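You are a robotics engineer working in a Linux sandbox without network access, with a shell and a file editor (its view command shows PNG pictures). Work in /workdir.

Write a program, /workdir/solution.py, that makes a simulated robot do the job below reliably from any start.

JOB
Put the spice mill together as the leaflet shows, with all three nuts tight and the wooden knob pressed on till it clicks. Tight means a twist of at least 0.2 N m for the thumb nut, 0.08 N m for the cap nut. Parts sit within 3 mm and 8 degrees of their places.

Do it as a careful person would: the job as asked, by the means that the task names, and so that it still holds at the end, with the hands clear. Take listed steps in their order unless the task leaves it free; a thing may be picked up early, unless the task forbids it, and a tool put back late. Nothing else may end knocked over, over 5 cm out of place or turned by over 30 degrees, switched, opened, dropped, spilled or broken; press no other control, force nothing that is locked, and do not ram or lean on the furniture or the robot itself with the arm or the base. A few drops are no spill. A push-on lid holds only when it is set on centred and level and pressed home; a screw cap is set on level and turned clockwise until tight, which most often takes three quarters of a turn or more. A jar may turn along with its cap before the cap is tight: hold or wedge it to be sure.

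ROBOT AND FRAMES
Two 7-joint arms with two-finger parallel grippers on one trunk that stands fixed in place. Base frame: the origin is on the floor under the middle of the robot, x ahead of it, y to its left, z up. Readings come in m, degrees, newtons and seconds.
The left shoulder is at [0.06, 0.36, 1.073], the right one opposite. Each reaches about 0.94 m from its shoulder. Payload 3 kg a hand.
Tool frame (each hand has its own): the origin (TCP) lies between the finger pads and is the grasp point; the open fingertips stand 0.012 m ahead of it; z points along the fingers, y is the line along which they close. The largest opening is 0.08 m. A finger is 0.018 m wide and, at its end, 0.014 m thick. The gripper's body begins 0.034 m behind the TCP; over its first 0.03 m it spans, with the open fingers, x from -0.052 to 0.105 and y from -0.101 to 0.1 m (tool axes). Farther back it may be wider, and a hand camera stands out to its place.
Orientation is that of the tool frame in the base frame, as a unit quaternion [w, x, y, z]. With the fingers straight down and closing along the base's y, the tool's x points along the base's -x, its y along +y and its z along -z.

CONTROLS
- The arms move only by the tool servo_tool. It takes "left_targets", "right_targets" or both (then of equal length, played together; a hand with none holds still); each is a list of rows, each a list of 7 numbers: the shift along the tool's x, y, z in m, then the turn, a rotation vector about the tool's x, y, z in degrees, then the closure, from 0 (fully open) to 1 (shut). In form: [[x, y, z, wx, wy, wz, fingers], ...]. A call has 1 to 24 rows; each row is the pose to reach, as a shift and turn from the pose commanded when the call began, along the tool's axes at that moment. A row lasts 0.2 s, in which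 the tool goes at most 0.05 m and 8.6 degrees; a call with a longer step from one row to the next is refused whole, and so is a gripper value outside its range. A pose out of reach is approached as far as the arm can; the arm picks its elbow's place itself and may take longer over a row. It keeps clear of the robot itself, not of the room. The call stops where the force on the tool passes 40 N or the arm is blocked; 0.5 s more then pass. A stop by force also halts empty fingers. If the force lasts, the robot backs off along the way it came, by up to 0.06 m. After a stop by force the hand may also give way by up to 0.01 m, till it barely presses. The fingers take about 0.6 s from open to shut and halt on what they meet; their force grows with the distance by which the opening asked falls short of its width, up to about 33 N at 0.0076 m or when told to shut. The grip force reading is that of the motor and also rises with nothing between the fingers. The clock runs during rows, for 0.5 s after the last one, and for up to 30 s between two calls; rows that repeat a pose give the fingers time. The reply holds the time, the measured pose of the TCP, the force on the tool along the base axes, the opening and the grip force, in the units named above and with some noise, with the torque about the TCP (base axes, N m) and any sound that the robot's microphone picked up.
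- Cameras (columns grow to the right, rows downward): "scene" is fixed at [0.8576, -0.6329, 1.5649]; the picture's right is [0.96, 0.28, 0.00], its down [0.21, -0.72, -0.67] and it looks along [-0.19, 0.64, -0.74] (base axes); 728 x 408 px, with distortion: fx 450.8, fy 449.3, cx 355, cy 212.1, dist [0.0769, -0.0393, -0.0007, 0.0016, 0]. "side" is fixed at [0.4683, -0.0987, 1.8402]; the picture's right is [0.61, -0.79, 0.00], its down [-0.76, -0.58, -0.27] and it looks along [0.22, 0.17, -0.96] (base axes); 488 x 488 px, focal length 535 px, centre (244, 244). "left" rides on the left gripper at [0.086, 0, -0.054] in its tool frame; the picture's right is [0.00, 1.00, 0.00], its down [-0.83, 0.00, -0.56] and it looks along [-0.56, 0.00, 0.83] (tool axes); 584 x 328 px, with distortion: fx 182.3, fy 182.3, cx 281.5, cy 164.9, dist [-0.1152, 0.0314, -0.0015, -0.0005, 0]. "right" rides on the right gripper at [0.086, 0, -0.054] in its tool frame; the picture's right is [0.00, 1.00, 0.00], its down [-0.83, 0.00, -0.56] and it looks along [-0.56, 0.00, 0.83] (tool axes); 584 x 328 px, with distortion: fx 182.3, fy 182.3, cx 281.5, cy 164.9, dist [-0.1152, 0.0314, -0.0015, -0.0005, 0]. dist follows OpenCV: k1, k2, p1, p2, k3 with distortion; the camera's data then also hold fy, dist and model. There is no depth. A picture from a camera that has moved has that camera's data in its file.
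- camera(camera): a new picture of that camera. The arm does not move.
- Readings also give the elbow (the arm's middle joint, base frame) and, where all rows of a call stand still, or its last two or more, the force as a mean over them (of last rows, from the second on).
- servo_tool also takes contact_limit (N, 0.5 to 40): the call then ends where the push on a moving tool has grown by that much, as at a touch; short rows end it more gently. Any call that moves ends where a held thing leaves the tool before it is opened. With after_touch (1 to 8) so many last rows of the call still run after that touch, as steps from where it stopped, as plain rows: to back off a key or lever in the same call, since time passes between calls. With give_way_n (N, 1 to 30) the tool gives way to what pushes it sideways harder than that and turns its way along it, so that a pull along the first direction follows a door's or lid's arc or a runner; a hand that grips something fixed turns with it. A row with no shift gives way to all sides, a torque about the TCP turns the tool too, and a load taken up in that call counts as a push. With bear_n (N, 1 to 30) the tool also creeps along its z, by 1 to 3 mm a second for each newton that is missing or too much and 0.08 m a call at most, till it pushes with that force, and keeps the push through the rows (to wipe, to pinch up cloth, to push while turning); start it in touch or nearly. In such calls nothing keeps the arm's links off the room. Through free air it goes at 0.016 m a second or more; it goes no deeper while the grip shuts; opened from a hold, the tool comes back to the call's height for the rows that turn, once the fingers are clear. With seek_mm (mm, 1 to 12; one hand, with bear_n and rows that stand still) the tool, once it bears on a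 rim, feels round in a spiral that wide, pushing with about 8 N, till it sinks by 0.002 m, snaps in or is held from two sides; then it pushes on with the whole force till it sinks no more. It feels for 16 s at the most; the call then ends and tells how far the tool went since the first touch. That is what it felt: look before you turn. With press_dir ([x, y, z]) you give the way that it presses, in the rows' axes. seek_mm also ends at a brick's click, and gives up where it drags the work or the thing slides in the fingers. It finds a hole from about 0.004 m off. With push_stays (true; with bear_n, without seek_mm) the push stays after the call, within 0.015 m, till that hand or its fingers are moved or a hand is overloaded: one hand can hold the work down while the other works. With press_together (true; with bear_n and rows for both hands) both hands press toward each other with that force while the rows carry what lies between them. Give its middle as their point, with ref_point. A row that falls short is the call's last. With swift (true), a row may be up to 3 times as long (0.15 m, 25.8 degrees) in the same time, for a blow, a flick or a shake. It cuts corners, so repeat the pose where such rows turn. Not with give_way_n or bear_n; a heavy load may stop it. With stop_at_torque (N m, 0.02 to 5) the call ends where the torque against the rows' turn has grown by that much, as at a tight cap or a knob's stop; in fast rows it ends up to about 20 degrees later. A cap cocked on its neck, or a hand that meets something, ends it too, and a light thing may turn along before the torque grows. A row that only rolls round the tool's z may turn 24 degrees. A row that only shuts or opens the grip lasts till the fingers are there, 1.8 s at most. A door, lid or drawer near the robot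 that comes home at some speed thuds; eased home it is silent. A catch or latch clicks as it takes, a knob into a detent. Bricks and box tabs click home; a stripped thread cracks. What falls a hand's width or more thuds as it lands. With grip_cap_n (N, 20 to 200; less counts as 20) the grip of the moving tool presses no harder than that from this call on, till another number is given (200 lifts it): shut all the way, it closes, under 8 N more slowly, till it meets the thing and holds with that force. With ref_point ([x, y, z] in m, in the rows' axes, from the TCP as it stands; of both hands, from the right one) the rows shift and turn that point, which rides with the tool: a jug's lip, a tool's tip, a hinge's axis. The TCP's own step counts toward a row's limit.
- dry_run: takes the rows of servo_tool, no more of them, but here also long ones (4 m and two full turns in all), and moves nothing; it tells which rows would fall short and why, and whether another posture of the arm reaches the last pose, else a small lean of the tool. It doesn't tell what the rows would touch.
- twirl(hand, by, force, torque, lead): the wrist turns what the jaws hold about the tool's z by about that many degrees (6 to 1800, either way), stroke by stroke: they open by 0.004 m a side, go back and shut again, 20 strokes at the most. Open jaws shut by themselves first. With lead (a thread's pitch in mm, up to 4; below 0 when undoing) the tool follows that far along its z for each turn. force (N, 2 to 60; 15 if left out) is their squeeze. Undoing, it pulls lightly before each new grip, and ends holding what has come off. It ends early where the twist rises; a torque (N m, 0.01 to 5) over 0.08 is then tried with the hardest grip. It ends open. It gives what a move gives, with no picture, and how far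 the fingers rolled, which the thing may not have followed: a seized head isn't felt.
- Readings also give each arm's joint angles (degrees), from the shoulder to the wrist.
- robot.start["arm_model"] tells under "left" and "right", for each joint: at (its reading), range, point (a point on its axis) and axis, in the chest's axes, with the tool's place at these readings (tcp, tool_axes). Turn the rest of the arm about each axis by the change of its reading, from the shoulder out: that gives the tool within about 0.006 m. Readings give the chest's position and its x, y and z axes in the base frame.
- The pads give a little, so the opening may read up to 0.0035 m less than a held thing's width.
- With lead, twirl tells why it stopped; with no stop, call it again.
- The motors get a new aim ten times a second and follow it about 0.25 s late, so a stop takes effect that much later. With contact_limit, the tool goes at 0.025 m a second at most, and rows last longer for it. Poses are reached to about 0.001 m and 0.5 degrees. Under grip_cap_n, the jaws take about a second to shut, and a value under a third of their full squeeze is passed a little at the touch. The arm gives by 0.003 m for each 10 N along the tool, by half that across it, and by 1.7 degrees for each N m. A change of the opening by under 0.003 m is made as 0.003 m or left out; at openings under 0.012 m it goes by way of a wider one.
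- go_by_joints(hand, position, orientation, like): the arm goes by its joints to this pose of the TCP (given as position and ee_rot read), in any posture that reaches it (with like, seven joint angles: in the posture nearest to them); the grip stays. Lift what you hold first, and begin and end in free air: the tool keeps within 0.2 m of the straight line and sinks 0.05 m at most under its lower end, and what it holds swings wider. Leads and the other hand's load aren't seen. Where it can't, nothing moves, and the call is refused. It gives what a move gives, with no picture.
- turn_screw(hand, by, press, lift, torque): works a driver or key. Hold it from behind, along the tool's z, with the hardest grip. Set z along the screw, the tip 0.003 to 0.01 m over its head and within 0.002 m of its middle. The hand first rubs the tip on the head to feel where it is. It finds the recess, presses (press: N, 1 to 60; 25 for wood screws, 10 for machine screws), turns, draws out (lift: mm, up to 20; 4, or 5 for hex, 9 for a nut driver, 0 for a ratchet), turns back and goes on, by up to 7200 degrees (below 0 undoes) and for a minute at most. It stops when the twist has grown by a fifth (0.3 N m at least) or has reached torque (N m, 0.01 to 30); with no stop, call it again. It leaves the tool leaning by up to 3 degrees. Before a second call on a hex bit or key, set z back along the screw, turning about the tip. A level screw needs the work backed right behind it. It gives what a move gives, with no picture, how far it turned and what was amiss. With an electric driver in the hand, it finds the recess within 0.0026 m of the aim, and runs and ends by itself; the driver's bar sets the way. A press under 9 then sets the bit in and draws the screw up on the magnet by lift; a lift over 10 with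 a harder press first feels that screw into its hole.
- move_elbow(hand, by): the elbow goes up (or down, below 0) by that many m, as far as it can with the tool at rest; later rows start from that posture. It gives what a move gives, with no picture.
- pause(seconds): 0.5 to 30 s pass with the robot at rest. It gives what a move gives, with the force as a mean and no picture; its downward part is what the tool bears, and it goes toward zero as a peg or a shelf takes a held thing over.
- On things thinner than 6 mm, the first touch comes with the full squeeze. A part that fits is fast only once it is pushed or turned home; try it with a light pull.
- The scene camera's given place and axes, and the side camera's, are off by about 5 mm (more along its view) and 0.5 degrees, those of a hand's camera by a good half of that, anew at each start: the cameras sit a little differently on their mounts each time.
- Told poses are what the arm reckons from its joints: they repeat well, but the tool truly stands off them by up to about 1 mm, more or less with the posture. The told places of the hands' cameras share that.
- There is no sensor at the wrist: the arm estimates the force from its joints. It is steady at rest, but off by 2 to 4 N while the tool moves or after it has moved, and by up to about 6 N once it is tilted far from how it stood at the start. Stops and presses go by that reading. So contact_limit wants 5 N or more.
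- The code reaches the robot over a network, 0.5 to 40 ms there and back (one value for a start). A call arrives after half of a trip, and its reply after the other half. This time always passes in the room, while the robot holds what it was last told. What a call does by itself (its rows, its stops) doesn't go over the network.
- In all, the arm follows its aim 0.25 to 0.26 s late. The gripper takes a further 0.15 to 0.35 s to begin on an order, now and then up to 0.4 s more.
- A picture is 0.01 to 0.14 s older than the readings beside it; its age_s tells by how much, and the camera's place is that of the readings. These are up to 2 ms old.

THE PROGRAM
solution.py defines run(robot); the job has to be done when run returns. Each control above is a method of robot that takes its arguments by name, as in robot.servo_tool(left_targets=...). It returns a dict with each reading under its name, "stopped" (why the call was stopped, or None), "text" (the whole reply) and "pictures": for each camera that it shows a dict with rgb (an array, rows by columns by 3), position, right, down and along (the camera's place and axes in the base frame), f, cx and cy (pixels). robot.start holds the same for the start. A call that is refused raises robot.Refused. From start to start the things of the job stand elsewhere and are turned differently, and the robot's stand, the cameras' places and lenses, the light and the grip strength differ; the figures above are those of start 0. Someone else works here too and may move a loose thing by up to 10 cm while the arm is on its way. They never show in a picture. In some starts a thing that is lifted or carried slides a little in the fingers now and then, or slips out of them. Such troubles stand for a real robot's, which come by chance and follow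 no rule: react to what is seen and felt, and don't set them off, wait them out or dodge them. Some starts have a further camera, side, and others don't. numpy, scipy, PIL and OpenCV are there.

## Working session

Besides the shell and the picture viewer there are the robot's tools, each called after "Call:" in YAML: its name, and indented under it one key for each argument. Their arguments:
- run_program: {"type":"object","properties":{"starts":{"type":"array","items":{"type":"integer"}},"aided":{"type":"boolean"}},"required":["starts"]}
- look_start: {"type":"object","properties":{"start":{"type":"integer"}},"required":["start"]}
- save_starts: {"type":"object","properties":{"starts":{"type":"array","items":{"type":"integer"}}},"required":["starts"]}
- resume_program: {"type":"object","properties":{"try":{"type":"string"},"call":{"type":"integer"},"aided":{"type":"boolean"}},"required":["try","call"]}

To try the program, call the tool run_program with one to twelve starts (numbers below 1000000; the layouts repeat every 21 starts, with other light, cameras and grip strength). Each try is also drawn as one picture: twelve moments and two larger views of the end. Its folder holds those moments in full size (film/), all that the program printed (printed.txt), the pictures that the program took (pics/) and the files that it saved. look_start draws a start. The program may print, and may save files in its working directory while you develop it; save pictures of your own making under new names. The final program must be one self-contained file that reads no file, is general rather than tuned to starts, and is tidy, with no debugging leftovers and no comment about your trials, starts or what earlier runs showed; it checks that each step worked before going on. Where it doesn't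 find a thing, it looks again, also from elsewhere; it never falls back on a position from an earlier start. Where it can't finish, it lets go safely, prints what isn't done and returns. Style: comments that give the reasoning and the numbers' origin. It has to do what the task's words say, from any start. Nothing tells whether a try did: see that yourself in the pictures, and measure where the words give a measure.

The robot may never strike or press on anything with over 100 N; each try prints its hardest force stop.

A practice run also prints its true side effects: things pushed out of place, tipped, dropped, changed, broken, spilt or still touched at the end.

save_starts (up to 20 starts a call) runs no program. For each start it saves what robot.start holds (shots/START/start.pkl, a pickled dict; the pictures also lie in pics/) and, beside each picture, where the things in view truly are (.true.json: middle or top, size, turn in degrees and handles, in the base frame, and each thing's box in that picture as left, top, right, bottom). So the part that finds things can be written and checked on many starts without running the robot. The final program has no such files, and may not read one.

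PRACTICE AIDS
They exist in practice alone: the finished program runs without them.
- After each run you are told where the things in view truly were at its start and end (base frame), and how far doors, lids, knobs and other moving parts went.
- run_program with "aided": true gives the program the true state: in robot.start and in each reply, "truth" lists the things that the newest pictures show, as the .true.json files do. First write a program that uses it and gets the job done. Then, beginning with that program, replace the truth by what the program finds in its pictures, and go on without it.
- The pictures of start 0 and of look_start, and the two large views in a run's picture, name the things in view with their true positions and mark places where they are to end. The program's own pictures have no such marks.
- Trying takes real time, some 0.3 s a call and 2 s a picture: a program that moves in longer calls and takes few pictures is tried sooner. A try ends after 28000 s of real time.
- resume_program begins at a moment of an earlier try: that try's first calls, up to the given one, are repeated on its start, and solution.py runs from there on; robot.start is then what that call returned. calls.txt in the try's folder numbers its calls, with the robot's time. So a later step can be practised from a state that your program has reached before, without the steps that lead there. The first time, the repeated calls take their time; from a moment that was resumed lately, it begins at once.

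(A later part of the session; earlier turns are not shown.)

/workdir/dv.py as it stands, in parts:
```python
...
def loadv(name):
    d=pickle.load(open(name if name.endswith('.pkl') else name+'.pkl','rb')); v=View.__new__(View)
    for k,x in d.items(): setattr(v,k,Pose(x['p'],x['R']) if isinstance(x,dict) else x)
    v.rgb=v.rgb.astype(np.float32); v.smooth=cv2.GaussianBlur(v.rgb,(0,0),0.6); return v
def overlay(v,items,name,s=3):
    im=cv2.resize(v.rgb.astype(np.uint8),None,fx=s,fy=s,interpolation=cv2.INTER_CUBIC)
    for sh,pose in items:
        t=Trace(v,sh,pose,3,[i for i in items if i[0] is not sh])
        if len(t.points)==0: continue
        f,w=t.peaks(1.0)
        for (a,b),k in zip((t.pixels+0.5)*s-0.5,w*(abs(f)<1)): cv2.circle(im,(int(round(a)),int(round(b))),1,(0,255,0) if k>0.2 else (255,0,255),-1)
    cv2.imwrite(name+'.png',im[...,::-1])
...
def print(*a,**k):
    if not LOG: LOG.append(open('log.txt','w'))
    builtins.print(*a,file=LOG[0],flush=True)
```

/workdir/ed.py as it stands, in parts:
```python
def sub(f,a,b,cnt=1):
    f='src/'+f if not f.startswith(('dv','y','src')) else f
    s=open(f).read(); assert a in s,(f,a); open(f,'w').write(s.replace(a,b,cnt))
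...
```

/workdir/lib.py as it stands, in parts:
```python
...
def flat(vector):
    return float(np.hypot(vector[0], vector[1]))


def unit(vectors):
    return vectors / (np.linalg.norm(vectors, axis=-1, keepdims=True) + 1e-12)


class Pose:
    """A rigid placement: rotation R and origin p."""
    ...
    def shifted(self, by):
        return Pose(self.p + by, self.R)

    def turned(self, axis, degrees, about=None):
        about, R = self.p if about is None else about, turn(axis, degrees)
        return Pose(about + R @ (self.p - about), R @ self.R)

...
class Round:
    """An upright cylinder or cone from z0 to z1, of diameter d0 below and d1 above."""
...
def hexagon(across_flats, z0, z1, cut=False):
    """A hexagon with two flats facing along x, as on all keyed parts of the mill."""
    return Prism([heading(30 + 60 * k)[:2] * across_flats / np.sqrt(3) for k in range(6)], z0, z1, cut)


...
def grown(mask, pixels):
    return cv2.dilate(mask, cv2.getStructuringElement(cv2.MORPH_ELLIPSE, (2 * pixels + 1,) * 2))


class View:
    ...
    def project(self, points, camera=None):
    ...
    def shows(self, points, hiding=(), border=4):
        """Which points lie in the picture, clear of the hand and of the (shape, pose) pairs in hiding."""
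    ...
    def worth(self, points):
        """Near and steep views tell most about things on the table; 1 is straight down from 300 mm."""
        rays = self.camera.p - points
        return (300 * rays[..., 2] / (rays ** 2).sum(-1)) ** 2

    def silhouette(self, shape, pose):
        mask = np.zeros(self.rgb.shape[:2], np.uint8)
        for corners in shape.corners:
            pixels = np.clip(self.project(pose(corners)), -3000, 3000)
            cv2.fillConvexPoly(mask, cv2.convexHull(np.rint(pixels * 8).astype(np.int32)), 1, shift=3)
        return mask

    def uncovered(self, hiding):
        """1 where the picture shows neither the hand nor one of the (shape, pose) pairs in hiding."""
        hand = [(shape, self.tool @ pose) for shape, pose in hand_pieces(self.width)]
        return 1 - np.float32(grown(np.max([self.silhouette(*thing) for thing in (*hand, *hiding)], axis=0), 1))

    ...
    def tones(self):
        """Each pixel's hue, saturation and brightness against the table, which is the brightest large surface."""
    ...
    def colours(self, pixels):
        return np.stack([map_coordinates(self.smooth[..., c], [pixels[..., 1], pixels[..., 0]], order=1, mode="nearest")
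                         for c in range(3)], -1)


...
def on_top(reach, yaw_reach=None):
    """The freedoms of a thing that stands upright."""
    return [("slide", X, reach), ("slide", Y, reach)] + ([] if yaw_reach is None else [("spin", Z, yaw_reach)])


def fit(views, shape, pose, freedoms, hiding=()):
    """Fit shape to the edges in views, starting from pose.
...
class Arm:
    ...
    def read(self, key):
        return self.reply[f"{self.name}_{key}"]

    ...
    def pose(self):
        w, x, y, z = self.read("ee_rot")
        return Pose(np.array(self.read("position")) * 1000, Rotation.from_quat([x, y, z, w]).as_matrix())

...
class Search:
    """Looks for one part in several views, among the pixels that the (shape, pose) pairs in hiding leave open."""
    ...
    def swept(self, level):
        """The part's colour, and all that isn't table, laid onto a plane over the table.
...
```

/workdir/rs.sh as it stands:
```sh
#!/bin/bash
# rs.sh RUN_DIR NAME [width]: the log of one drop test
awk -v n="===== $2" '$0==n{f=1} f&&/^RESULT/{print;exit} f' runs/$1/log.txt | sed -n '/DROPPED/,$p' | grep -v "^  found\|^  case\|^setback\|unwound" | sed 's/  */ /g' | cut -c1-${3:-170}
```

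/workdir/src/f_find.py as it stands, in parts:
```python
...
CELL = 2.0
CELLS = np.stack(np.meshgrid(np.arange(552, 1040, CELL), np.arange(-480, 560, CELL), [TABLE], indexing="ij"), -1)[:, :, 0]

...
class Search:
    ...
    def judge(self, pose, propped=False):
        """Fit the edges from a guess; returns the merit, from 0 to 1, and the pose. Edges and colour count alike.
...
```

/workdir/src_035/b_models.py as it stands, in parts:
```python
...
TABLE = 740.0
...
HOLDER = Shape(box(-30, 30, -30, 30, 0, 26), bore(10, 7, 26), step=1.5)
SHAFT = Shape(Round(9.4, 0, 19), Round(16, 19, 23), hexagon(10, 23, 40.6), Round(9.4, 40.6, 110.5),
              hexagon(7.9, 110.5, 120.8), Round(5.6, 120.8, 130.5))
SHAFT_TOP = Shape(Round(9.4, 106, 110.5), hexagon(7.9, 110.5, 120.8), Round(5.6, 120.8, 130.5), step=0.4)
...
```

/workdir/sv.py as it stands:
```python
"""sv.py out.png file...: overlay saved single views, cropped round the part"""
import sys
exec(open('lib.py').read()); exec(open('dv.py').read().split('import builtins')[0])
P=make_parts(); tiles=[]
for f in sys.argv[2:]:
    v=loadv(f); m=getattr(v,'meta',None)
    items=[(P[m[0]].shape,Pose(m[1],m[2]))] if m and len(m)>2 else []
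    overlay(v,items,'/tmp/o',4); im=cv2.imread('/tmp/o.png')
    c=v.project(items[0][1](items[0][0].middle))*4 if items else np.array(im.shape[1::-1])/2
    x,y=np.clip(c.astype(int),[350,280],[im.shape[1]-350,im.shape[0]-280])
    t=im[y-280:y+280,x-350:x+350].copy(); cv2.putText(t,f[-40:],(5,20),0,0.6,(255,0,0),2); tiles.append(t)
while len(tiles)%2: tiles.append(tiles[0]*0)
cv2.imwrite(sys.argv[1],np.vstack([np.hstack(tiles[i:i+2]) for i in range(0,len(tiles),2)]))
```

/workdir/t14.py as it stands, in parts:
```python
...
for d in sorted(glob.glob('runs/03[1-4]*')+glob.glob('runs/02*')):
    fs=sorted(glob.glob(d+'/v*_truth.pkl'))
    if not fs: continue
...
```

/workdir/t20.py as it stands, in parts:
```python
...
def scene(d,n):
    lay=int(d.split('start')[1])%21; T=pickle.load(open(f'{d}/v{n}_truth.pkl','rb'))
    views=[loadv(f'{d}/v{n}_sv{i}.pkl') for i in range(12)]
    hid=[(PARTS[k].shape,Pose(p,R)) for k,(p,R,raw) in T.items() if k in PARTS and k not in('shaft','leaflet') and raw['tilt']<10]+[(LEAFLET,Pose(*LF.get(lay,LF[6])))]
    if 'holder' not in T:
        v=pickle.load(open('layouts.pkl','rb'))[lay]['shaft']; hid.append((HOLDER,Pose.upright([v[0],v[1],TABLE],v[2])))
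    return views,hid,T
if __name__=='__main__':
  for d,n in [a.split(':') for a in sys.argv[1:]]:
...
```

```bash
cd /workdir && cat > t24.py <<'EOF'
exec(open('t20.py').read().split("class ShaftSearch")[0])
rows=[]
for d,n in [a.split(':') for a in sys.argv[1:]]:
    row=[]
    for i in range(3):
        v=loadv(f'runs/{d}/v{n}_ex{i}.pkl'); m=v.meta; P=Pose(m[1],m[2]); sh=PARTS[m[0]].shape
        overlay(v,[(sh,P)],'/tmp/o',2); im=cv2.imread('/tmp/o.png')
        x,y=np.clip((v.project(P(sh.middle))*2).astype(int),[220,130],[1168-220,656-130]); row.append(im[y-130:y+130,x-220:x+220])
    rows.append(np.hstack(row))
cv2.imwrite('o.png',np.vstack(rows))
EOF
python t24.py 036_start105:095 036_start108:041 036_start109:048 036_start110:050; for s in 106 107 111 112 113 114 115 116; do echo "### $s"; ./rs.sh 036_start$s shaft 150 | grep -v "unwind\|inspect shaft high .* q 0.[0-3]" | head -16; done
```

```text
### 106
DROPPED shaft from [850. 247. 967.] 27
MISHAP Mishap('forced drop') ['t=148 p=[847.8 285.4 967.1] F=[ 1.5 0.7 -1.6] Mz=0.39 w=0.0 g=22.8 ']
 truth shaft [759. 233. 735.] tilt 92 | in case [-159.5 -13.4 -5. ] -106
#25 survey t=190 cpu=48 {'shaft': (759, 233, 735, 92)}
 #41 examined shaft 0.69 [807.5 273.8 748.8] yaw 40.3 lean 92.0[err [-1.3 -1.3 -0.5] tilt 92]
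plan shaft at [807.5 273.8 748.8] yaw 40.3 lean 92.0: None
plan shaft at [807.5 273.8 748.8] yaw 40.3 lean 92.0: left cost 38.8 tilt 15->16 wind 40->90 goal [795. 458.5 748.4] yaw 90.0 lean 91.0 t=206
 #47 confirm shaft moved [-0.3 0.4] 0.2 lean 92 q 0.64
 #48 confirm shaft moved [ 0.2 -0. ] 0.0 lean 92 q 0.68
 #49 confirm shaft moved [-0.5 -0.1] 0.2 lean 92 q 0.63
 grasped t=238 p=[758.6 232.7 755.4] F=[-2. 0.4 1.1] Mz=0.11 w=8.5 g=28.9 9.4
 #51 examined shaft 0.35 [796.5 458. 748.8] yaw 89.7 lean 92.0[err [ 3.2 -1.2 -0.5] tilt 92]
MISHAP Mishap('the shaft was not found') ['t=259 p=[767.4 345.5 804.4] F=[-0.3 0.4 -1. ] Mz=0.29 w=80.0 g=0.1 ']
#53 survey t=309 cpu=85 {'shaft': (793, 394, 734, 92)}
 #69 examined shaft 0.52 [793. 458.3 748.8] yaw 90.1 lean 92.0[err [ 0.1 -0.9 -0.5] tilt 92]
plan shaft at [793. 458.3 748.8] yaw 90.1 lean 92.0: None
### 107
### 111
### 112
DROPPED shaft from [ 811. 232. 1035.] 37
MISHAP Mishap('forced drop') ['t=368 p=[ 860.4 262.6 1035.9] F=[-2.2 -0.5 0.8] Mz=-0.24 w=0.0 g=25.5 ']
 truth shaft [619. 316. 733.] tilt 92 | in case [-221. -173.9 -7. ] -18
#76 survey t=406 cpu=95 {'shaft': (619, 316, 733, 92)}
 #95 examined shaft 0.52 [557.6 337.3 748.8] yaw 161.1 lean 92.0[err [ 0.2 0.1 -0.5] tilt 92]
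plan shaft at [557.6 337.3 748.8] yaw 161.1 lean 92.0: left cost 5.9 tilt 35->57 wind 161->199 goal [788.7 92.3 800.5] yaw 19.3 lean 0.0 t=443
 #100 confirm shaft moved [1.7 3. ] 0.3 lean 92 q 0.53
 #101 confirm shaft moved [-0.3 0.2] 0.1 lean 92 q 0.55
 #102 confirm shaft moved [ 1.7 -0.3] -0.4 lean 92 q 0.51
 grasped t=477 p=[619.9 320.1 756. ] F=[ 3.6 -0.6 -0.5] Mz=0.10 w=8.5 g=35.8 9.4
 #104 sight shaft moved [3. 1.5 0. ] 0.0 q 0.58 | slid [ 4.9 2.2 -0.8] q 0.62 w=8.3
 shaft yaw -34.97 0.62
 insert t=492 p=[776. 85.6 884.3] F=[1. 2.1 0.3] Mz=-0.40 w=8.3 g=35.9 the force on the tool changed by as much as was a shaft 21.58 [0. 0. 0.] 0
 gauge t=502 p=[734.9 86.5 888.3] F=[1. 1.1 2. ] Mz=-0.29 w=8.3 g=36.8 the force on the tool changed by as much as was a 2.03
 insert t=509 p=[775.7 86.1 884.2] F=[1.1 1.6 1. ] Mz=-0.40 w=8.3 g=36.1 the force on the tool changed by as much as was a shaft 19.45 [0. 0. 0.] 0
 insert t=514 p=[776.8 86.4 884.3] F=[1.2 1.5 2.6] Mz=-0.37 w=8.3 g=35.9 the force on the tool changed by as much as was a shaft 19.55 [0.78 0.45 0. ]
### 113
DROPPED shaft from [794. 242. 997.] -31
MISHAP Mishap('forced drop') ['t=351 p=[735.6 273.2 996.6] F=[ 0.9 0.8 -1.6] Mz=0.07 w=0.0 g=12.9 ']
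 truth shaft [876. 352. 732.] tilt 92 | in case [-293.7 85. -8. ] -32
#72 survey t=389 cpu=97 {'shaft': (876, 352, 732, 92)}
 #88 examined shaft 0.44 [828.7 395. 748.8] yaw 138.1 lean 92.0[err [ 1.2 -0.5 -0.5] tilt 92]
 #89 examined shaft 0.43 [853.7 524.9 748.8] yaw 0.6 lean 92.0[err [-87.5 172.3 -0.5] tilt 92]
MISHAP Mishap('not found: shaft') ['t=436 p=[630.7 35.8 916. ] F=[-0.1 1.2 -0.9] Mz=-0.04 w=80.1 g=0.1 ']
#96 survey t=476 cpu=125 {'shaft': (876, 352, 732, 92)}
 #110 examined bush 0.87 [630.5 -20.3 740. ] yaw 0.0 lean 0.0[err [ 0.5 -0.3 0. ] tilt 0]
 #113 examined shaft 0.45 [828.7 394.9 748.8] yaw 138.3 lean 92.0[err [ 1.4 -0.4 -0.5] tilt 92]
 #118 examined shaft 0.00 None
 #125 examined shaft -0.05 [551.3 224.7 795.3] yaw 84.4 lean 116.8[err [-330.3 -185.3 18.8] tilt 92]
MISHAP Mishap('not found: shaft') ['t=612 p=[626.9 67.1 918.5] F=[1.4 1.9 0. ] Mz=-0.02 w=80.1 g=0.1 ']
#132 survey t=649 cpu=171 {'shaft': (876, 352, 732, 92)}
 #147 examined shaft 0.43 [828.1 395.3 748.8] yaw 138.2 lean 92.0[err [ 0.7 -0.2 -0.5] tilt 92]
 #152 examined shaft 0.00 None
### 114
DROPPED shaft from [ 828. 251. 1023.] -32
MISHAP Mishap('forced drop') ['t=144 p=[ 798.9 315.1 1022.3] F=[-0.6 -0.2 1.3] Mz=0.08 w=0.0 g=17.7 ']
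 truth shaft [916. 311. 735.] tilt 92 | in case [-203.2 207.8 -5. ] 121
#25 survey t=183 cpu=42 {'shaft': (916, 311, 735, 92)}
 #41 examined shaft 0.50 [854.2 290.6 748.8] yaw -162.0 lean 92.0[err [ 0.2 -0.2 -0.5] tilt 92]
 !! left <genexpr><play<<genexpr><move<follow<go t=216 p=[479. 63.2 843.7] F=[-0.3 0.4 2.2] Mz=0.10 w=79.7 g=0.1 {'left hand out of reach, approached 
 #46 examined shaft 0.00 None
 #51 examined shaft 0.00 None
MISHAP Mishap('not found: shaft') ['t=282 p=[631. 88.1 917.4] F=[-0.2 -0.8 -1.3] Mz=-0.18 w=79.9 g=0.0 ']
#60 survey t=318 cpu=67 {'shaft': (916, 311, 735, 92)}
 #76 examined shaft 0.51 [854.3 290.4 748.8] yaw -161.9 lean 92.0[err [ 0.3 -0.4 -0.5] tilt 92]
 #81 examined shaft 0.00 None
 #88 examined shaft 0.00 None
MISHAP Mishap('not found: shaft') ['t=420 p=[631.5 55. 918.1] F=[-0.5 -1. -0.5] Mz=0.14 w=79.9 g=0.0 ']
#95 survey t=454 cpu=92 {'shaft': (916, 311, 735, 92)}
 #113 examined shaft 0.07 [ 547.4 -180.4 763.2] yaw 97.4 lean 89.7[err [-368.3 -426.1 16.5] tilt 92]
### 115
DROPPED shaft from [829. 245. 966.] -31
MISHAP Mishap('forced drop') ['t=202 p=[782.1 268.4 965. ] F=[-1.1 -0.8 -0.2] Mz=-0.09 w=0.0 g=28.8 ']
 truth shaft [897. 311. 735.] tilt 92 | in case [-214.2 188. -5. ] 123
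#35 survey t=240 cpu=63 {'shaft': (897, 311, 735, 92)}
 #51 examined shaft 0.17 [ 860.7 -387.6 748.8] yaw -177.9 lean 92.0[err [ 2.890e+01 -6.962e+02 -5.000e-01] tilt 92]
 #52 examined shaft 0.33 [ 997.4 -359.5 748.8] yaw 90.3 lean 92.0[err [ 1.008e+02 -7.357e+02 -5.000e-01] tilt 92]
MISHAP Mishap('not found: shaft') ['t=302 p=[640.1 80.3 916.1] F=[ 2.4 -3. 0.4] Mz=0.08 w=80.0 g=0.2 ']
#59 survey t=339 cpu=104 {'shaft': (897, 311, 735, 92)}
 #75 examined shaft 0.23 [ 971.8 -383.9 748.8] yaw -0.5 lean 92.0[err [ 9.600e+00 -6.944e+02 -5.000e-01] tilt 92]
 #76 examined shaft 0.41 [804.1 529.3 748.8] yaw 178.4 lean 92.0[err [-27.7 216.5 -0.5] tilt 92]
MISHAP Mishap('not found: shaft') ['t=404 p=[636.3 57.6 915.6] F=[ 1.6 -0.4 -0.9] Mz=-0.05 w=80.0 g=0.0 ']
#81 survey t=442 cpu=139 {'shaft': (897, 311, 735, 92)}
 #98 examined bush 0.77 [703.5 -91.8 740. ] yaw 0.0 lean 0.0[err [0.5 0.2 0. ] tilt 0]
 #107 examined shaft 0.00 None
 !! right <genexpr><play<<genexpr><move<follow<go t=526 p=[483.1 -37.9 827. ] F=[-0.5 -0.6 0.7] Mz=0.03 w=80.0 g=0.0 {'right hand out of reach, approa
MISHAP Mishap('the right arm fell short') ["t=526 p=[483.1 -37.9 827. ] F=[-0.5 -0.6 0.7] Mz=0.03 w=80.0 g=0.0 {'right hand out of reach, approached a
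### 116
DROPPED shaft from [ 850. 185. 1048.] 25
MISHAP Mishap('forced drop') ['t=325 p=[ 795. 159.5 1047.1] F=[-3.2 0.7 0.7] Mz=-0.23 w=0.0 g=32.9 ']
 truth shaft [699. 128. 733.] tilt 92 | in case [-70.8 -93.3 -7. ] 36
#68 survey t=362 cpu=81 {'shaft': (699, 128, 733, 92)}
 #83 examined shaft 0.42 [757.5 151.2 742.9] yaw -161.4 lean 78.1[err [-2. 2.9 9.3] tilt 92]
 #90 examined shaft 0.00 None
 #93 examined shaft 0.19 [ 974.6 -383. 748.8] yaw -179.6 lean 92.0[err [ 3.408e+02 -5.106e+02 -5.000e-01] tilt 92]
MISHAP Mishap('not found: shaft') ['t=473 p=[652.4 61.8 918.1] F=[-0.2 0.4 0.5] Mz=-0.27 w=80.0 g=0.1 ']
#98 survey t=507 cpu=136 {'shaft': (699, 128, 733, 92)}
 #113 examined shaft 0.52 [757.9 152.5 747.2] yaw -159.2 lean 86.5[err [-2. 1.6 4.2] tilt 92]
 #114 examined shaft 0.60 [758.2 153.8 748.8] yaw 22.3 lean 92.0[err [-1.1 1.1 -0.5] tilt 92]
plan shaft at [758.2 153.8 748.8] yaw 22.3 lean 92.0: left cost 3.8 tilt 35->57 wind 22->187 goal [773.8 38.8 800.5] yaw 7.2 lean 0.0 t=539
 #119 confirm shaft moved [ 1.5 -3.5] -0.2 lean 92 q 0.56
 #120 confirm shaft moved [-0.4 -0.1] 0.1 lean 92 q 0.54
 #121 confirm shaft moved [0.5 0.1] -0.0 lean 92 q 0.56
 grasped t=565 p=[668.8 113.5 756.8] F=[-1.5 1.5 1. ] Mz=-0.04 w=8.1 g=42.9 9.4
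```

View /workdir/o.png

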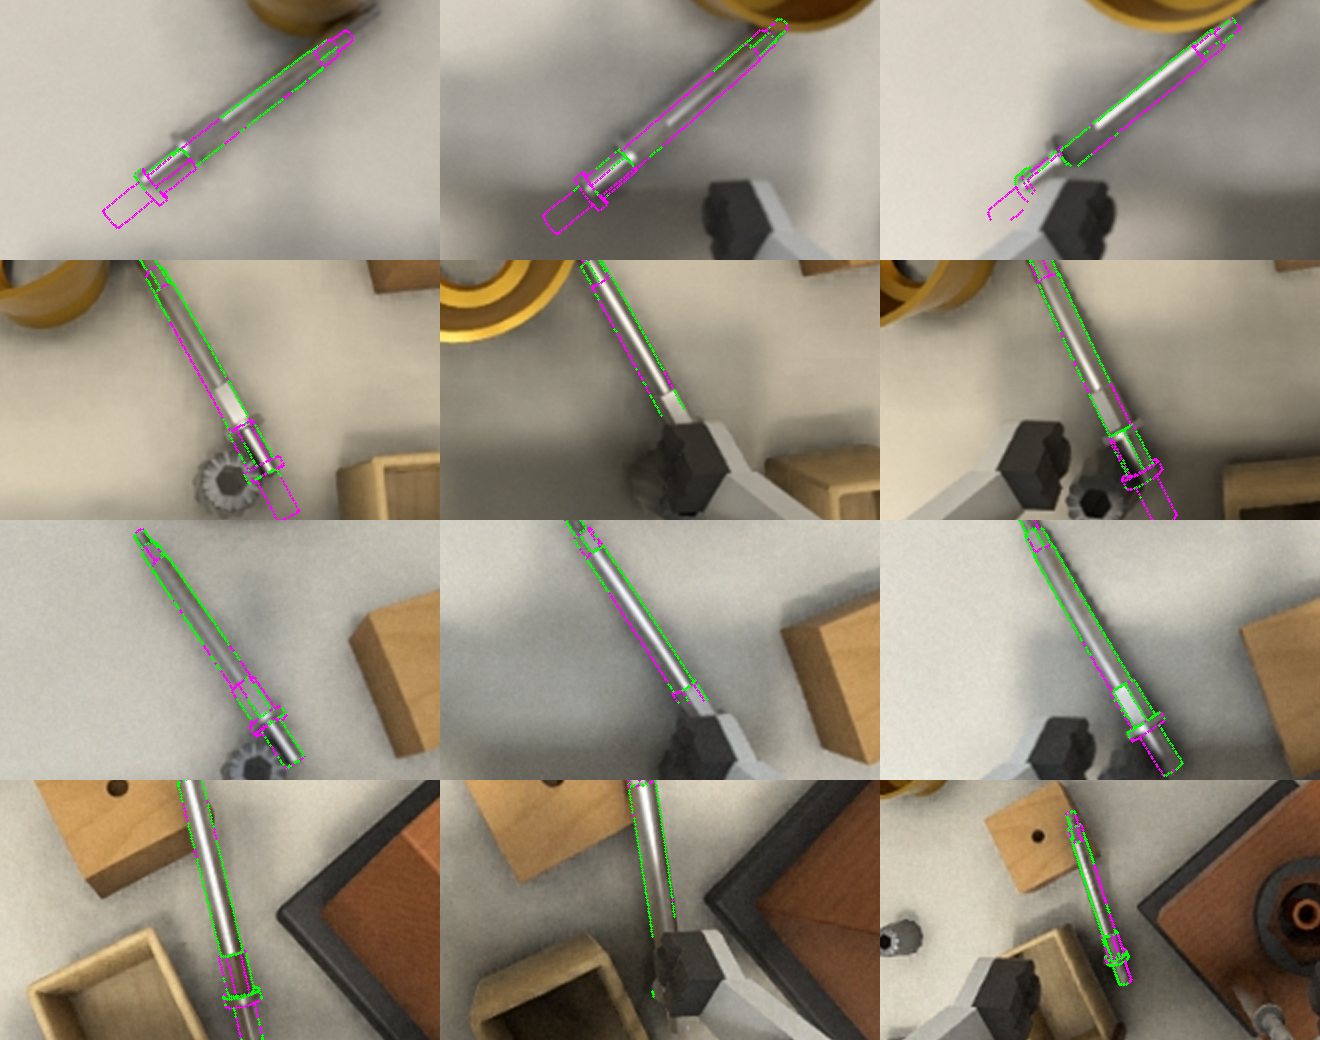

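```bash
cd /workdir && cat > t25.py <<'EOF'
exec(open('t20.py').read().split("if __name__")[0])
rows=[]
for d,n in [a.split(':') for a in sys.argv[1:]]:
    views,hid,T=scene('runs/'+d,n)
    S=Search(views,PARTS['shaft'],hid); c,cl=S.swept(6)
    S.layers=[np.dstack([v.smooth.mean(2)/255,v.tones[1],np.ones(v.rgb.shape[:2])]).astype(np.float32)*v.uncovered([])[...,None] for v in views]
    g,s=S.swept(0)
    rows.append(np.hstack([np.uint8(np.clip(x,0,1)*255)[::-1,::-1] for x in (g,c,cl)]))
cv2.imwrite('o.png',np.vstack(rows))
EOF
python t25.py 036_start105:025 036_start115:035 036_start114:025 036_start116:068
```

```text
(no output)
```

View /workdir/o.png

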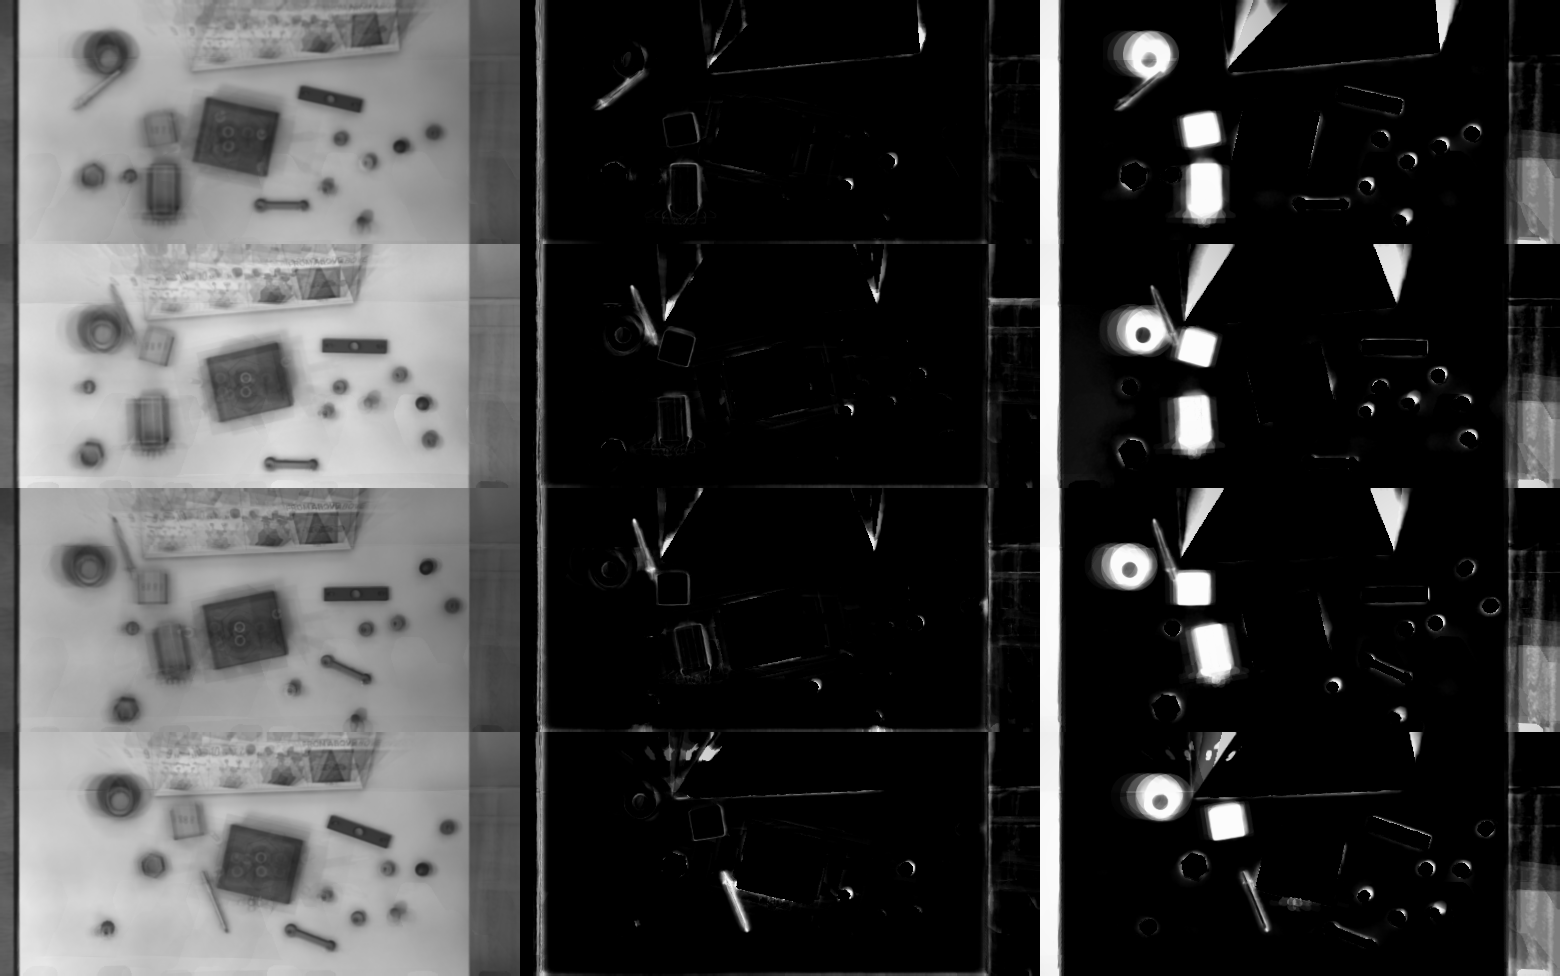

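```bash
cd /workdir && cat > t26.py <<'EOF'
exec(open('t20.py').read().split("class ShaftSearch")[0])
seen=set()
for f in sorted(glob.glob('runs/03[3-6]*/v*_truth.pkl')):
    d=f.rsplit('/',1)[0]; lay=int(d.split('start')[1])%21
    if lay in seen: continue
    seen.add(lay); views=[loadv(f.replace('truth',f'sv{i}')) for i in range(12)]
    def edge(P,axis):
        g=sum(v.colours(v.project(P)).mean(-1)*(w:=v.shows(P.reshape(-1,3)).reshape(P.shape[:2])*v.worth(P)) for v in views)/(sum(v.shows(P.reshape(-1,3)).reshape(P.shape[:2])*v.worth(P) for v in views)+1e-6)
        return [int(P[i,abs(np.diff(g[i])).argmax(),axis]) for i in range(len(P))]
    G=lambda xs,ys:np.stack(np.meshgrid(xs,ys,[TABLE],indexing='ij'),-1)[:,:,0].astype(float)
    print(lay,edge(G([620,900],np.arange(470,570)),1),edge(G([620,950],np.arange(-440,-350)),1),edge(G(np.arange(535,575),[-330,480]).transpose(1,0,2),0),end=' | ')
EOF
python t26.py
cat > e_.py <<'EOF'
exec(open('ed.py').read())
sub('f_find.py','np.arange(552, 1040, CELL), np.arange(-480, 560, CELL)','np.arange(558, 1040, CELL), np.arange(-370, 512, CELL)')
sub('b_models.py','''hexagon(10, 23, 40.6), Round(9.4, 40.6, 110.5),
              hexagon(7.9, 110.5, 120.8), Round(5.6, 120.8, 130.5))''','''Round(10.8, 23, 40.6), Round(9.4, 40.6, 110.5),
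              Round(8.5, 110.5, 120.8), Round(5.6, 120.8, 130.5))''')
EOF
python e_.py; ./mk.sh
cat > t27.py <<'EOF'
exec(open('t20.py').read().split("if __name__")[0])
import re
def ctx(f):
    d=f.rsplit('/',1)[0]; n=int(re.search(r'v(\d+)_',f)[1]); tf=[t for t in sorted(glob.glob(d+'/v*_truth.pkl')) if int(re.search(r'v(\d+)_',t)[1])<n][-1]
    _,hid,T=scene(d,re.search(r'v(\d+)_',tf)[1]); return [loadv(f.replace('ex0',f'ex{i}')) for i in range(3)],hid,T
def parts_of(S,pose):
    m=pose(SHAFT.middle); hiding=[(o,p) for o,p in S.hiding if flat(p.p-m)<200]
    q=fit(S.views,SHAFT,pose,on_top(0),hiding)[1]; i,o=np.zeros(3),np.zeros(3)
    for v,L in zip(S.views,S.layers):
        mask=v.silhouette(SHAFT,pose); i+=L[mask>0].sum(0); o+=L[grown(mask,4)>grown(mask,1)].sum(0)
    return np.round([q,i[0]/i[2],o[0]/o[2]],2)
if __name__=='__main__':
  for a in sys.argv[1:]:
    s,n=a.split(':'); views,hid,T=ctx(f'runs/036_start{s}/v{n}_ex0.pkl'); p=PARTS['shaft']; p.astray=True
    m=views[0].meta; P0=Pose(m[1],m[2]); c=np.array(T['shaft'][2]['centre'])*1000; S=Search(views,p,hid)
    out=[]
    for flip in (0,180):
      for by in range(-24,25,8):
        g=P0.turned(Z if abs(P0.lean-92)<.1 else unit(np.cross(Z,P0.R[:,2])),flip,P0([0,0,65])).shifted(P0.R[:,2]*by*[1,1,0]); me,P=S.judge(g,abs(P0.lean-92)>.1); out.append((me,flip,by,P))
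    out.sort(key=lambda o:-o[0])
    print(a,[(round(me,2),f,(P([0,0,65.2])-c).round(0).tolist()) for me,f,b,P in out[:1]],parts_of(S,out[0][3]),'other flip',round(max(o[0] for o in out if o[1]!=out[0][1]),2),'off',round(max(o[0] for o in out if o[1]==out[0][1] and flat(o[3].p-out[0][3].p)>4),2))
EOF
python t27.py 105:095 105:064 108:041 108:072 109:048 110:050 106:041 106:051 112:095 113:088 114:041 116:083 116:114 115:052 115:076 109:049
```

```text
0 [521, 522] [-377, -380] [550, 547] | 3 [520, 521] [-379, -381] [547, 546] | 6 [519, 521] [-376, -379] [550, 548] | 7 [523, 524] [-376, -378] [548, 547] | 13 [517, 517] [-375, -376] [546, 548] | 16 [521, 521] [-382, -381] [546, 567] | 19 [521, 522] [-380, -380] [549, 547] | 20 [517, 517] [-376, -377] [550, 552] | 5 [517, 516] [-378, -378] [547, 547] | 10 [521, 521] [-380, -378] [545, 543] | 12 [521, 520] [-382, -383] [543, 547] | 14 [518, 518] [-375, -377] [542, 544] | 15 [522, 523] [-376, -374] [550, 547] | 17 [517, 518] [-379, -381] [551, 541] | 18 [520, 520] [-374, -376] [548, 548] | 1 [521, 519] [-378, -378] [547, 549] | 4 [517, 518] [-380, -381] [544, 546] | 8 [521, 520] [-379, -378] [548, 545] | 11 [519, 519] [-377, -378] [544, 546] | 2 [518, 518] [-381, -381] [542, 547] | 9 [517, 518] [-377, -378] [546, 548] | 105:095 [(np.float64(0.28), 0, [-1.0, -2.0, -0.0])] [0.38 0.3  0.1 ] other flip 0.26 off 0.27
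105:064 [(np.float64(0.33), 180, [-2.0, -2.0, 3.0])] [0.49 0.32 0.1 ] other flip 0.3 off 0.29
108:041 [(np.float64(0.57), 0, [1.0, 1.0, -0.0])] [0.7  0.55 0.14] other flip 0.31 off 0.43
108:072 [(np.float64(0.44), 0, [2.0, 0.0, -0.0])] [0.5  0.53 0.13] other flip 0.31 off 0.32
109:048 [(np.float64(0.51), 0, [-1.0, -0.0, -0.0])] [0.69 0.47 0.14] other flip 0.32 off 0.42
110:050 [(np.float64(0.55), 0, [-0.0, -1.0, -1.0])] [0.73 0.63 0.14] other flip 0.45 off 0.45
106:041 [(np.float64(0.46), 180, [-17.0, -15.0, -0.0])] [0.47 0.59 0.14] other flip 0.42 off 0.35
106:051 [(np.float64(0.32), 0, [37.0, 162.0, -0.0])] [0.49 0.42 0.17] other flip 0.29 off 0.3
112:095 [(np.float64(0.54), 0, [0.0, 0.0, -0.0])] [0.66 0.52 0.1 ] other flip 0.37 off 0.46
113:088 [(np.float64(0.45), 0, [1.0, -1.0, -0.0])] [0.64 0.34 0.07] other flip 0.28 off 0.13
114:041 [(np.float64(0.49), 0, [0.0, -0.0, -0.0])] [0.63 0.5  0.14] other flip 0.26 off 0.35
116:083 [(np.float64(0.37), 180, [-2.0, 2.0, 7.0])] [0.43 0.59 0.21] other flip 0.28 off 0.35
116:114 [(np.float64(0.5), 0, [-0.0, -1.0, -0.0])] [0.59 0.63 0.21] other flip 0.41 off 0.43
115:052 [(np.float64(0.32), 0, [101.0, -736.0, -0.0])] [0.33 0.35 0.04] other flip 0.31 off 0.31
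115:076 [(np.float64(0.41), 180, [-40.0, 215.0, -0.0])] [0.39 0.47 0.15] other flip 0.4 off 0.39
109:049 [(np.float64(0.23), 180, [108.0, -707.0, -0.0])] [0.25 0.24 0.09] other flip 0.22 off 0.22
```

```bash
cd /workdir && for x in "106 crank" "106 hopper" "107 bush" "111 bush" "111 bridge"; do set -- $x; echo "### $x"; ./rs.sh 036_start$1 "$2" 150 | grep -v "unwind\|inspect .* q 0.[0-3]\|forced drop" | head -15; done; for s in 106 107 111 112 116; do echo "## $s"; awk '/===== shaft/{f=1} f&&/^RESULT/{exit} f' runs/036_start$s/log.txt | grep -v "^  found\|^  case\|unw" | sed 's/  */ /g' | grep "sight\|insert\|gauge\|inspect\|grasped" | cut -c1-200| sed 's/the force on the tool changed by as much as was a//' | awk '{print}' | tail -n 40 | (head -4; echo ...; tail -3); done
```

```text
### 106 crank
DROPPED crank from [650. 60. 832.] 25
 truth crank [671.9 55.7 736. ] tilt 90 | in case [ 22.1 -91.1 -4. ] 10
#127 survey t=619 cpu=168 {'crank': (672, 56, 736, 90)}
 #141 examined crank 0.73 [658.6 53.5 752.1] yaw -83.4 lean 90.0[err [-0.8 -0.1 0.1] tilt 90]
plan crank at [658.6 53.5 752.1] yaw -83.4 lean 90.0: None
plan crank at [658.6 53.5 752.1] yaw -83.4 lean 90.0: right cost 38.1 tilt 20->20 wind 7->-120 goal [668.2 -21.4 752.6] yaw 150.0 lean 90.0 t=636
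 #145 confirm crank moved [-9.2 0.1] -0.6 lean 90 q 0.25
MISHAP Mishap('the crank is not where it was') ['t=666 p=[672. -29.7 801.9] F=[-1.7 0.8 -0.1] Mz=0.07 w=21.8 g=0.2 ']
#149 survey t=703 cpu=196 {'crank': (642, 144, 736, 90)}
plan crank at [629.4 142.4 740. ] yaw -79.8 lean 0.0: left cost 1.7 tilt 10->10 wind -50->-43 goal [763.7 72.8 912. ] yaw -73.2 lean 0.0 t=703
 #166 confirm crank moved [ 13.2 -80. ] 177.1 lean 0 q 0.38
plan crank at [642.6 62.4 740. ] yaw 97.3 lean 0.0: None
plan crank at [642.6 62.4 740. ] yaw 97.3 lean 0.0: right cost 2.9 tilt 35->35 wind 37->-23 goal [597.2 29.9 740. ] yaw 37.3 lean 0.0 t=712
 #169 confirm crank moved [-11. 79.6] 169.5 lean 0 q 0.42
plan crank at [631.6 142. 740. ] yaw -93.2 lean 0.0: right cost 1.3 tilt 35->35 wind -33->7 goal [605.2 178.1 740. ] yaw -53.2 lean 0.0 t=735
### 106 hopper
DROPPED hopper from [850. 383. 866.] -36
 truth hopper [1043. 335. 714.] tilt 75 | in case [-276.2 264.9 -26. ] 22
#241 survey t=1097 cpu=286 {'hopper': (1002, 217, 722, 75), 'crank': (643, 46, 736, 90)}
 #254 examined hopper 0.75 [987.8 229.7 768.6] yaw -48.2 lean 74.0[err [-0.8 -2.2 0.4] tilt 75]
plan hopper at [987.8 229.7 768.6] yaw -48.2 lean 74.0: None
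plan hopper at [987.8 229.7 768.6] yaw -48.2 lean 74.0: None
MISHAP Mishap('the hopper could not be taken') ['t=1112 p=[917.7 179.8 839.6] F=[ 0.2 0.2 -2.6] Mz=0.18 w=80.0 g=0.1 ']
#259 survey t=1155 cpu=296 {'hopper': (1002, 217, 722, 75), 'crank': (643, 46, 736, 90)}
plan hopper at [988.1 230.6 768.6] yaw -48.3 lean 74.0: None
plan hopper at [988.1 230.6 768.6] yaw -48.3 lean 74.0: None
MISHAP Mishap('the hopper could not be taken') ['t=1155 p=[780.1 360. 974.6] F=[-1.1 0.2 -1.6] Mz=0.26 w=80.0 g=0.1 ']
#276 survey t=1197 cpu=300 {'hopper': (1002, 217, 722, 75), 'crank': (643, 46, 736, 90)}
plan hopper at [988.1 230.1 768.6] yaw -48.4 lean 74.0: None
plan hopper at [988.1 230.1 768.6] yaw -48.4 lean 74.0: None
MISHAP Mishap('the hopper could not be taken') ['t=1197 p=[780.2 404.3 975.1] F=[ 0.4 -0.4 -0.7] Mz=0.18 w=80.0 g=0.1 ']
### 107 bush
DROPPED bush from [816. -58. 856.] 33
 truth bush [819. -98. 736.] tilt 87 | in case [150. 112.1 -4. ] -97
#92 survey t=386 cpu=59 {'bush': (819, -98, 736, 87)}
 #106 examined bush 0.78 [824.4 -90.4 751.9] yaw -123.0 lean 90.0[err [-0.1 -0.8 -0.1] tilt 87]
plan bush at [824.4 -90.4 751.9] yaw -123.0 lean 90.0: None
plan bush at [824.4 -90.4 751.9] yaw -123.0 lean 90.0: right cost 34.8 tilt 20->30 wind -33->-30 goal [726.3 -84. 753.2] yaw -30.0 lean 90.0 t=408
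 #110 confirm bush moved [6.1 8.1] 1.2 lean 90 q 0.55
plan bush at [830.4 -82.3 751.9] yaw -121.7 lean 90.0: right cost 35.4 tilt 20->30 wind -32->0 goal [ 765. -112.4 753.2] yaw -0.0 lean 90.0 t=422
 #112 confirm bush moved [-6.6 4.4] -2.1 lean 90 q 0.48
plan bush at [823.8 -77.9 751.9] yaw -123.8 lean 90.0: right cost 35.8 tilt 20->10 wind -34->0 goal [ 765. -112.4 751.9] yaw -180.0 lean 90.0 t=426
 #114 confirm bush moved [-7.2 4.9] -5.6 lean 90 q 0.31
MISHAP Mishap('the bush is not where it was') ['t=431 p=[803.6 -75.9 800.3] F=[-2. -1.5 0.2] Mz=0.25 w=36.1 g=0.1 ']
#116 survey t=466 cpu=82 {'bush': (819, -98, 736, 87)}
plan bush at [817.2 -98.9 740. ] yaw 0.0 lean 0.0: right cost 1.4 tilt 25->25 wind -40->15 goal [783.3 86. 880. ] yaw 54.5 lean 0.0 t=466
 #133 confirm bush moved [2.2 2.6] 0.0 lean 0 q 0.44
### 111 bush
DROPPED bush from [ 784. -107. 865.] -35
 truth bush [ 916. -128. 731.] tilt 68 | in case [217. 139. -9.] -56
#99 survey t=437 cpu=88 {'bush': (916, -128, 731, 68)}
 #112 examined bush 0.78 [ 913.3 -117.7 747.3] yaw -76.2 lean 68.0[err [-0.5 1.3 0. ] tilt 68]
plan bush at [ 913.3 -117.7 747.3] yaw -76.2 lean 68.0: None
plan bush at [ 913.3 -117.7 747.3] yaw -76.2 lean 68.0: None
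MISHAP Mishap('the bush could not be taken') ['t=458 p=[ 900.1 -188.4 804.2] F=[-1. 0. -1.8] Mz=-0.18 w=79.9 g=0.0 ']
#117 survey t=496 cpu=102 {'bush': (916, -128, 731, 68)}
plan bush at [ 914.1 -117.8 747.3] yaw -76.6 lean 68.0: None
plan bush at [ 914.1 -117.8 747.3] yaw -76.6 lean 68.0: None
MISHAP Mishap('the bush could not be taken') ['t=496 p=[779.9 360.3 974.5] F=[-0.6 -0.4 0.6] Mz=-0.02 w=79.9 g=0.1 ']
#134 survey t=537 cpu=106 {'bush': (916, -128, 731, 68)}
plan bush at [ 914.3 -117.6 747.3] yaw -77.3 lean 68.0: None
plan bush at [ 914.3 -117.6 747.3] yaw -77.3 lean 68.0: None
MISHAP Mishap('the bush could not be taken') ['t=537 p=[779.9 404.6 975.2] F=[-0.6 0.1 1.2] Mz=-0.14 w=79.9 g=0.0 ']
### 111 bridge
DROPPED bridge from [ 830. -122. 928.] -32
 truth bridge [849. -60. 740.] tilt 0 | in case [149. 72. 0.] -13
#227 survey t=882 cpu=148 {'bush': (916, -128, 731, 68)}
 #239 examined bridge 0.87 [849.2 -59.9 740. ] yaw 76.6 lean 0.0[err [0.2 0.1 0. ] tilt 0]
plan bridge at [849.2 -59.9 740. ] yaw 76.6 lean 0.0: None
plan bridge at [849.2 -59.9 740. ] yaw 76.6 lean 0.0: None
 way bridge left 60 inf inf
MISHAP Mishap('the bridge is out of reach') ['t=898 p=[796.1 -91. 878.6] F=[ 0. -1. 0.9] Mz=0.21 w=79.9 g=0.1 ']
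#245 survey t=948 cpu=168 {'bush': (916, -128, 731, 68)}
plan bridge at [848.8 -58.7 740. ] yaw 76.7 lean 0.0: None
plan bridge at [848.8 -58.7 740. ] yaw 76.7 lean 0.0: None
 way bridge left 60 inf inf
MISHAP Mishap('the bridge is out of reach') ['t=948 p=[780.5 358.6 974.2] F=[ 0.2 -0.9 0.5] Mz=0.12 w=79.9 g=0.1 ']
#262 survey t=991 cpu=174 {'bush': (916, -128, 731, 68)}
plan bridge at [848.4 -58.6 740. ] yaw 76.6 lean 0.0: None
## 106
 grasped t=139 p=[868.4 246.4 846.8] F=[ 1.5 1.2 -0.3] Mz=0.08 w=9.0 g=29.4 9.4
 grasped t=238 p=[758.6 232.7 755.4] F=[-2. 0.4 1.1] Mz=0.11 w=8.5 g=28.9 9.4
 grasped t=365 p=[793.2 448.4 755.6] F=[-0.5 -1.5 0.1] Mz=-0.06 w=7.3 g=29.0 9.4
 grasped t=424 p=[837.3 422.8 756.6] F=[ 1.8 -0.4 0.8] Mz=0.13 w=7.3 g=28.7 9.4
...
## 107
 grasped t=125 p=[795.5 249.6 847.1] F=[ 1.6 -0.7 4. ] Mz=0.18 w=9.0 g=32.9 9.4
 insert t=136 p=[794.1 248.4 847.1] F=[ 1.9 -0.6 3.3] Mz=0.34 w=9.0 g=33.1  shaft 0.0 [0. 0. 0.] 0
 grasped t=194 p=[794.3 249.4 847.4] F=[ 2.4 -0.7 2.9] Mz=0.30 w=9.0 g=33.1 9.4
 #49 sight shaft moved [ 0.8 -0.3 0. ] 0.0 q 0.56 | slid [ 1.5 -0.1 1.7] q 0.61 w=9.0
...
## 111
 grasped t=290 p=[776.1 228.4 846.9] F=[ 0.8 -0.7 0.6] Mz=-0.05 w=9.0 g=40.0 9.4
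 insert t=301 p=[774.9 228.2 846.6] F=[-1. 0. 3.7] Mz=0.09 w=9.0 g=40.2 shaft -0.3 [0. 0. 0.] 0
 grasped t=355 p=[775.4 226.6 847.4] F=[-0.5 -1. 2.1] Mz=0.02 w=9.0 g=40.6 9.4
 #87 sight shaft moved [ 0.1 -1. 0. ] 0.0 q 0.64 | slid [ 1.7 -1.2 2.2] q 0.64 w=9.0
...
## 112
 grasped t=358 p=[810.9 232.2 846.3] F=[-0.1 0.4 -0.8] Mz=-0.17 w=9.0 g=36.1 9.4
 grasped t=477 p=[619.9 320.1 756. ] F=[ 3.6 -0.6 -0.5] Mz=0.10 w=8.5 g=35.8 9.4
 #104 sight shaft moved [3. 1.5 0. ] 0.0 q 0.58 | slid [ 4.9 2.2 -0.8] q 0.62 w=8.3
 insert t=492 p=[776. 85.6 884.3] F=[1. 2.1 0.3] Mz=-0.40 w=8.3 g=35.9  shaft 21.58 [0. 0. 0.] 0
...
## 116
 grasped t=316 p=[856.1 184.5 847.1] F=[-1.1 1.2 -0.5] Mz=-0.07 w=9.0 g=43.1 9.4
 #96 inspect shaft high -3.4 lean 0 q 0.15
 grasped t=565 p=[668.8 113.5 756.8] F=[-1.5 1.5 1. ] Mz=-0.04 w=8.1 g=42.9 9.4
 #123 sight shaft moved [-1.2 -0.2 0. ] 0.0 q 0.62 | slid [ 0.6 0. -0.9] q 0.74 w=8.1
...
```

```bash
cd /workdir && python sv.py o.png runs/036_start107/v110_confirm_bush.pkl runs/036_start107/v112_confirm_bush.pkl runs/036_start106/v145_confirm_crank.pkl runs/036_start107/v133_confirm_bush.pkl; grep -n "found bush" runs/036_start107/log.txt | cut -c1-140;  ./rs.sh 036_start112 shaft 230 | grep "insert\|inspect" | sed 's/the force on the tool changed by as much as was a//' | cut -d' ' -f3-6,14- | head -30
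```

```text
13:  found bush 0.78 [816.2 -57.3 740. ] yaw 0.0 lean 0.0[err 0.7 0d tilt 0]
40:  found bush 0.80 [816.  -57.3 740. ] yaw 0.0 lean 0.0[err 0.7 0d tilt 0]
81:  found bush 0.83 [816.  -56.7 740. ] yaw 0.0 lean 0.0[err 1.3 0d tilt 0]
124:  found bush 0.43 [824.4 -90.4 751.9] yaw -123.0 lean 90.0[err 9.3 0d tilt 87]
143:  found bush 0.14 [819.6 -74.5 751.9] yaw -120.3 lean 90.0[err 23.5 0d tilt 87]
149:  found bush 0.59 [817.2 -98.9 740. ] yaw 0.0 lean 0.0[err 2.0 0d tilt 87]
166:  found bush 0.58 [817.3 -99.6 740. ] yaw 0.0 lean 0.0[err 2.3 0d tilt 90]
t=492 p=[776. 85.6 884.3] shaft 21.58 [0. 0. 0.] 0
t=509 p=[775.7 86.1 884.2]  shaft 19.45 [0. 0. 0.] 0
t=514 p=[776.8 86.4 884.3] shaft 19.55 [0.78 0.45 0. ] 0
t=519 p=[777.2 87.5 884.4]  shaft 19.65 [0. 0.9 0. ] 0
t=524 p=[776. 87. 884.2] shaft 19.45 [-0.78 0.45 0. ] 0
t=529 p=[775.3 85.9 884.3] shaft 19.55 [-0.78 -0.45 0. ] 0
t=534 p=[776.3 85.4 884.2] shaft 19.45 [-0. -0.9 0. ] 0
t=539 p=[777. 85.7 884.3]  shaft 19.55 [ 0.78 -0.45 0. ] 0
t=544 p=[777.6 86.8 884.3] shaft 19.55 [1.56 0.9 0. ] 0
t=549 p=[777.4 87.1 884.4] shaft 19.65 [0.9 1.56 0. ] 0
t=554 p=[776. 87.6 884.3] shaft 19.55 [0. 1.8 0. ] 0
t=560 p=[774.7 86.9 884.3] shaft 19.55 [-0.9 1.56 0. ] 0
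t=562 p=[774.8 86.8 884.3]  shaft 19.55 [-1.56 0.9 0. ] 0
t=568 p=[773.9 86.4 884.1] shaft 19.35 [-1.8 0. 0. ] 0
t=573 p=[775.2 85.9 884.4] shaft 19.65 [-1.56 -0.9 0. ] 0
t=576 p=[774.7 84.9 884.  shaft 19.25 [-0.9 -1.56 0. ] 0
t=582 p=[776.2 84.3 884.  shaft 19.25 [-0. -1.8 0. ] 0
t=587 p=[776.4 84.1 884.  shaft 19.25 [ 0.9 -1.56 0. ] 0
t=592 p=[777.3 84.4 884.2] shaft 19.45 [ 1.56 -0.9 0. ] 0
t=598 p=[778.3 86.5 884.2] shaft 19.45 [ 1.8 -0. 0. ] 0
t=603 p=[778.1 87.2 884.  shaft 19.25 [2.34 1.35 0. ] 0
t=608 p=[778.3 88.1 883.9]  shaft 19.15 [1.74 2.07 0. ] 0
t=613 p=[776.6 89.2 884.  shaft 19.25 [0.92 2.54 0. ] 0
t=618 p=[775.9 89. 883.9] shaft 19.15 [0. 2.7 0. ] 0
t=623 p=[775.1 88.4 884.1] shaft 19.35 [-0.92 2.54 0. ] 0
t=629 p=[774.2 88.2 883.9] shaft 19.15 [-1.74 2.07 0. ] 0
t=635 p=[774.2 87.1 866.7] shaft 1.95 [-2.34 1.35 0. ] 0
inspect shaft high 1.2
```

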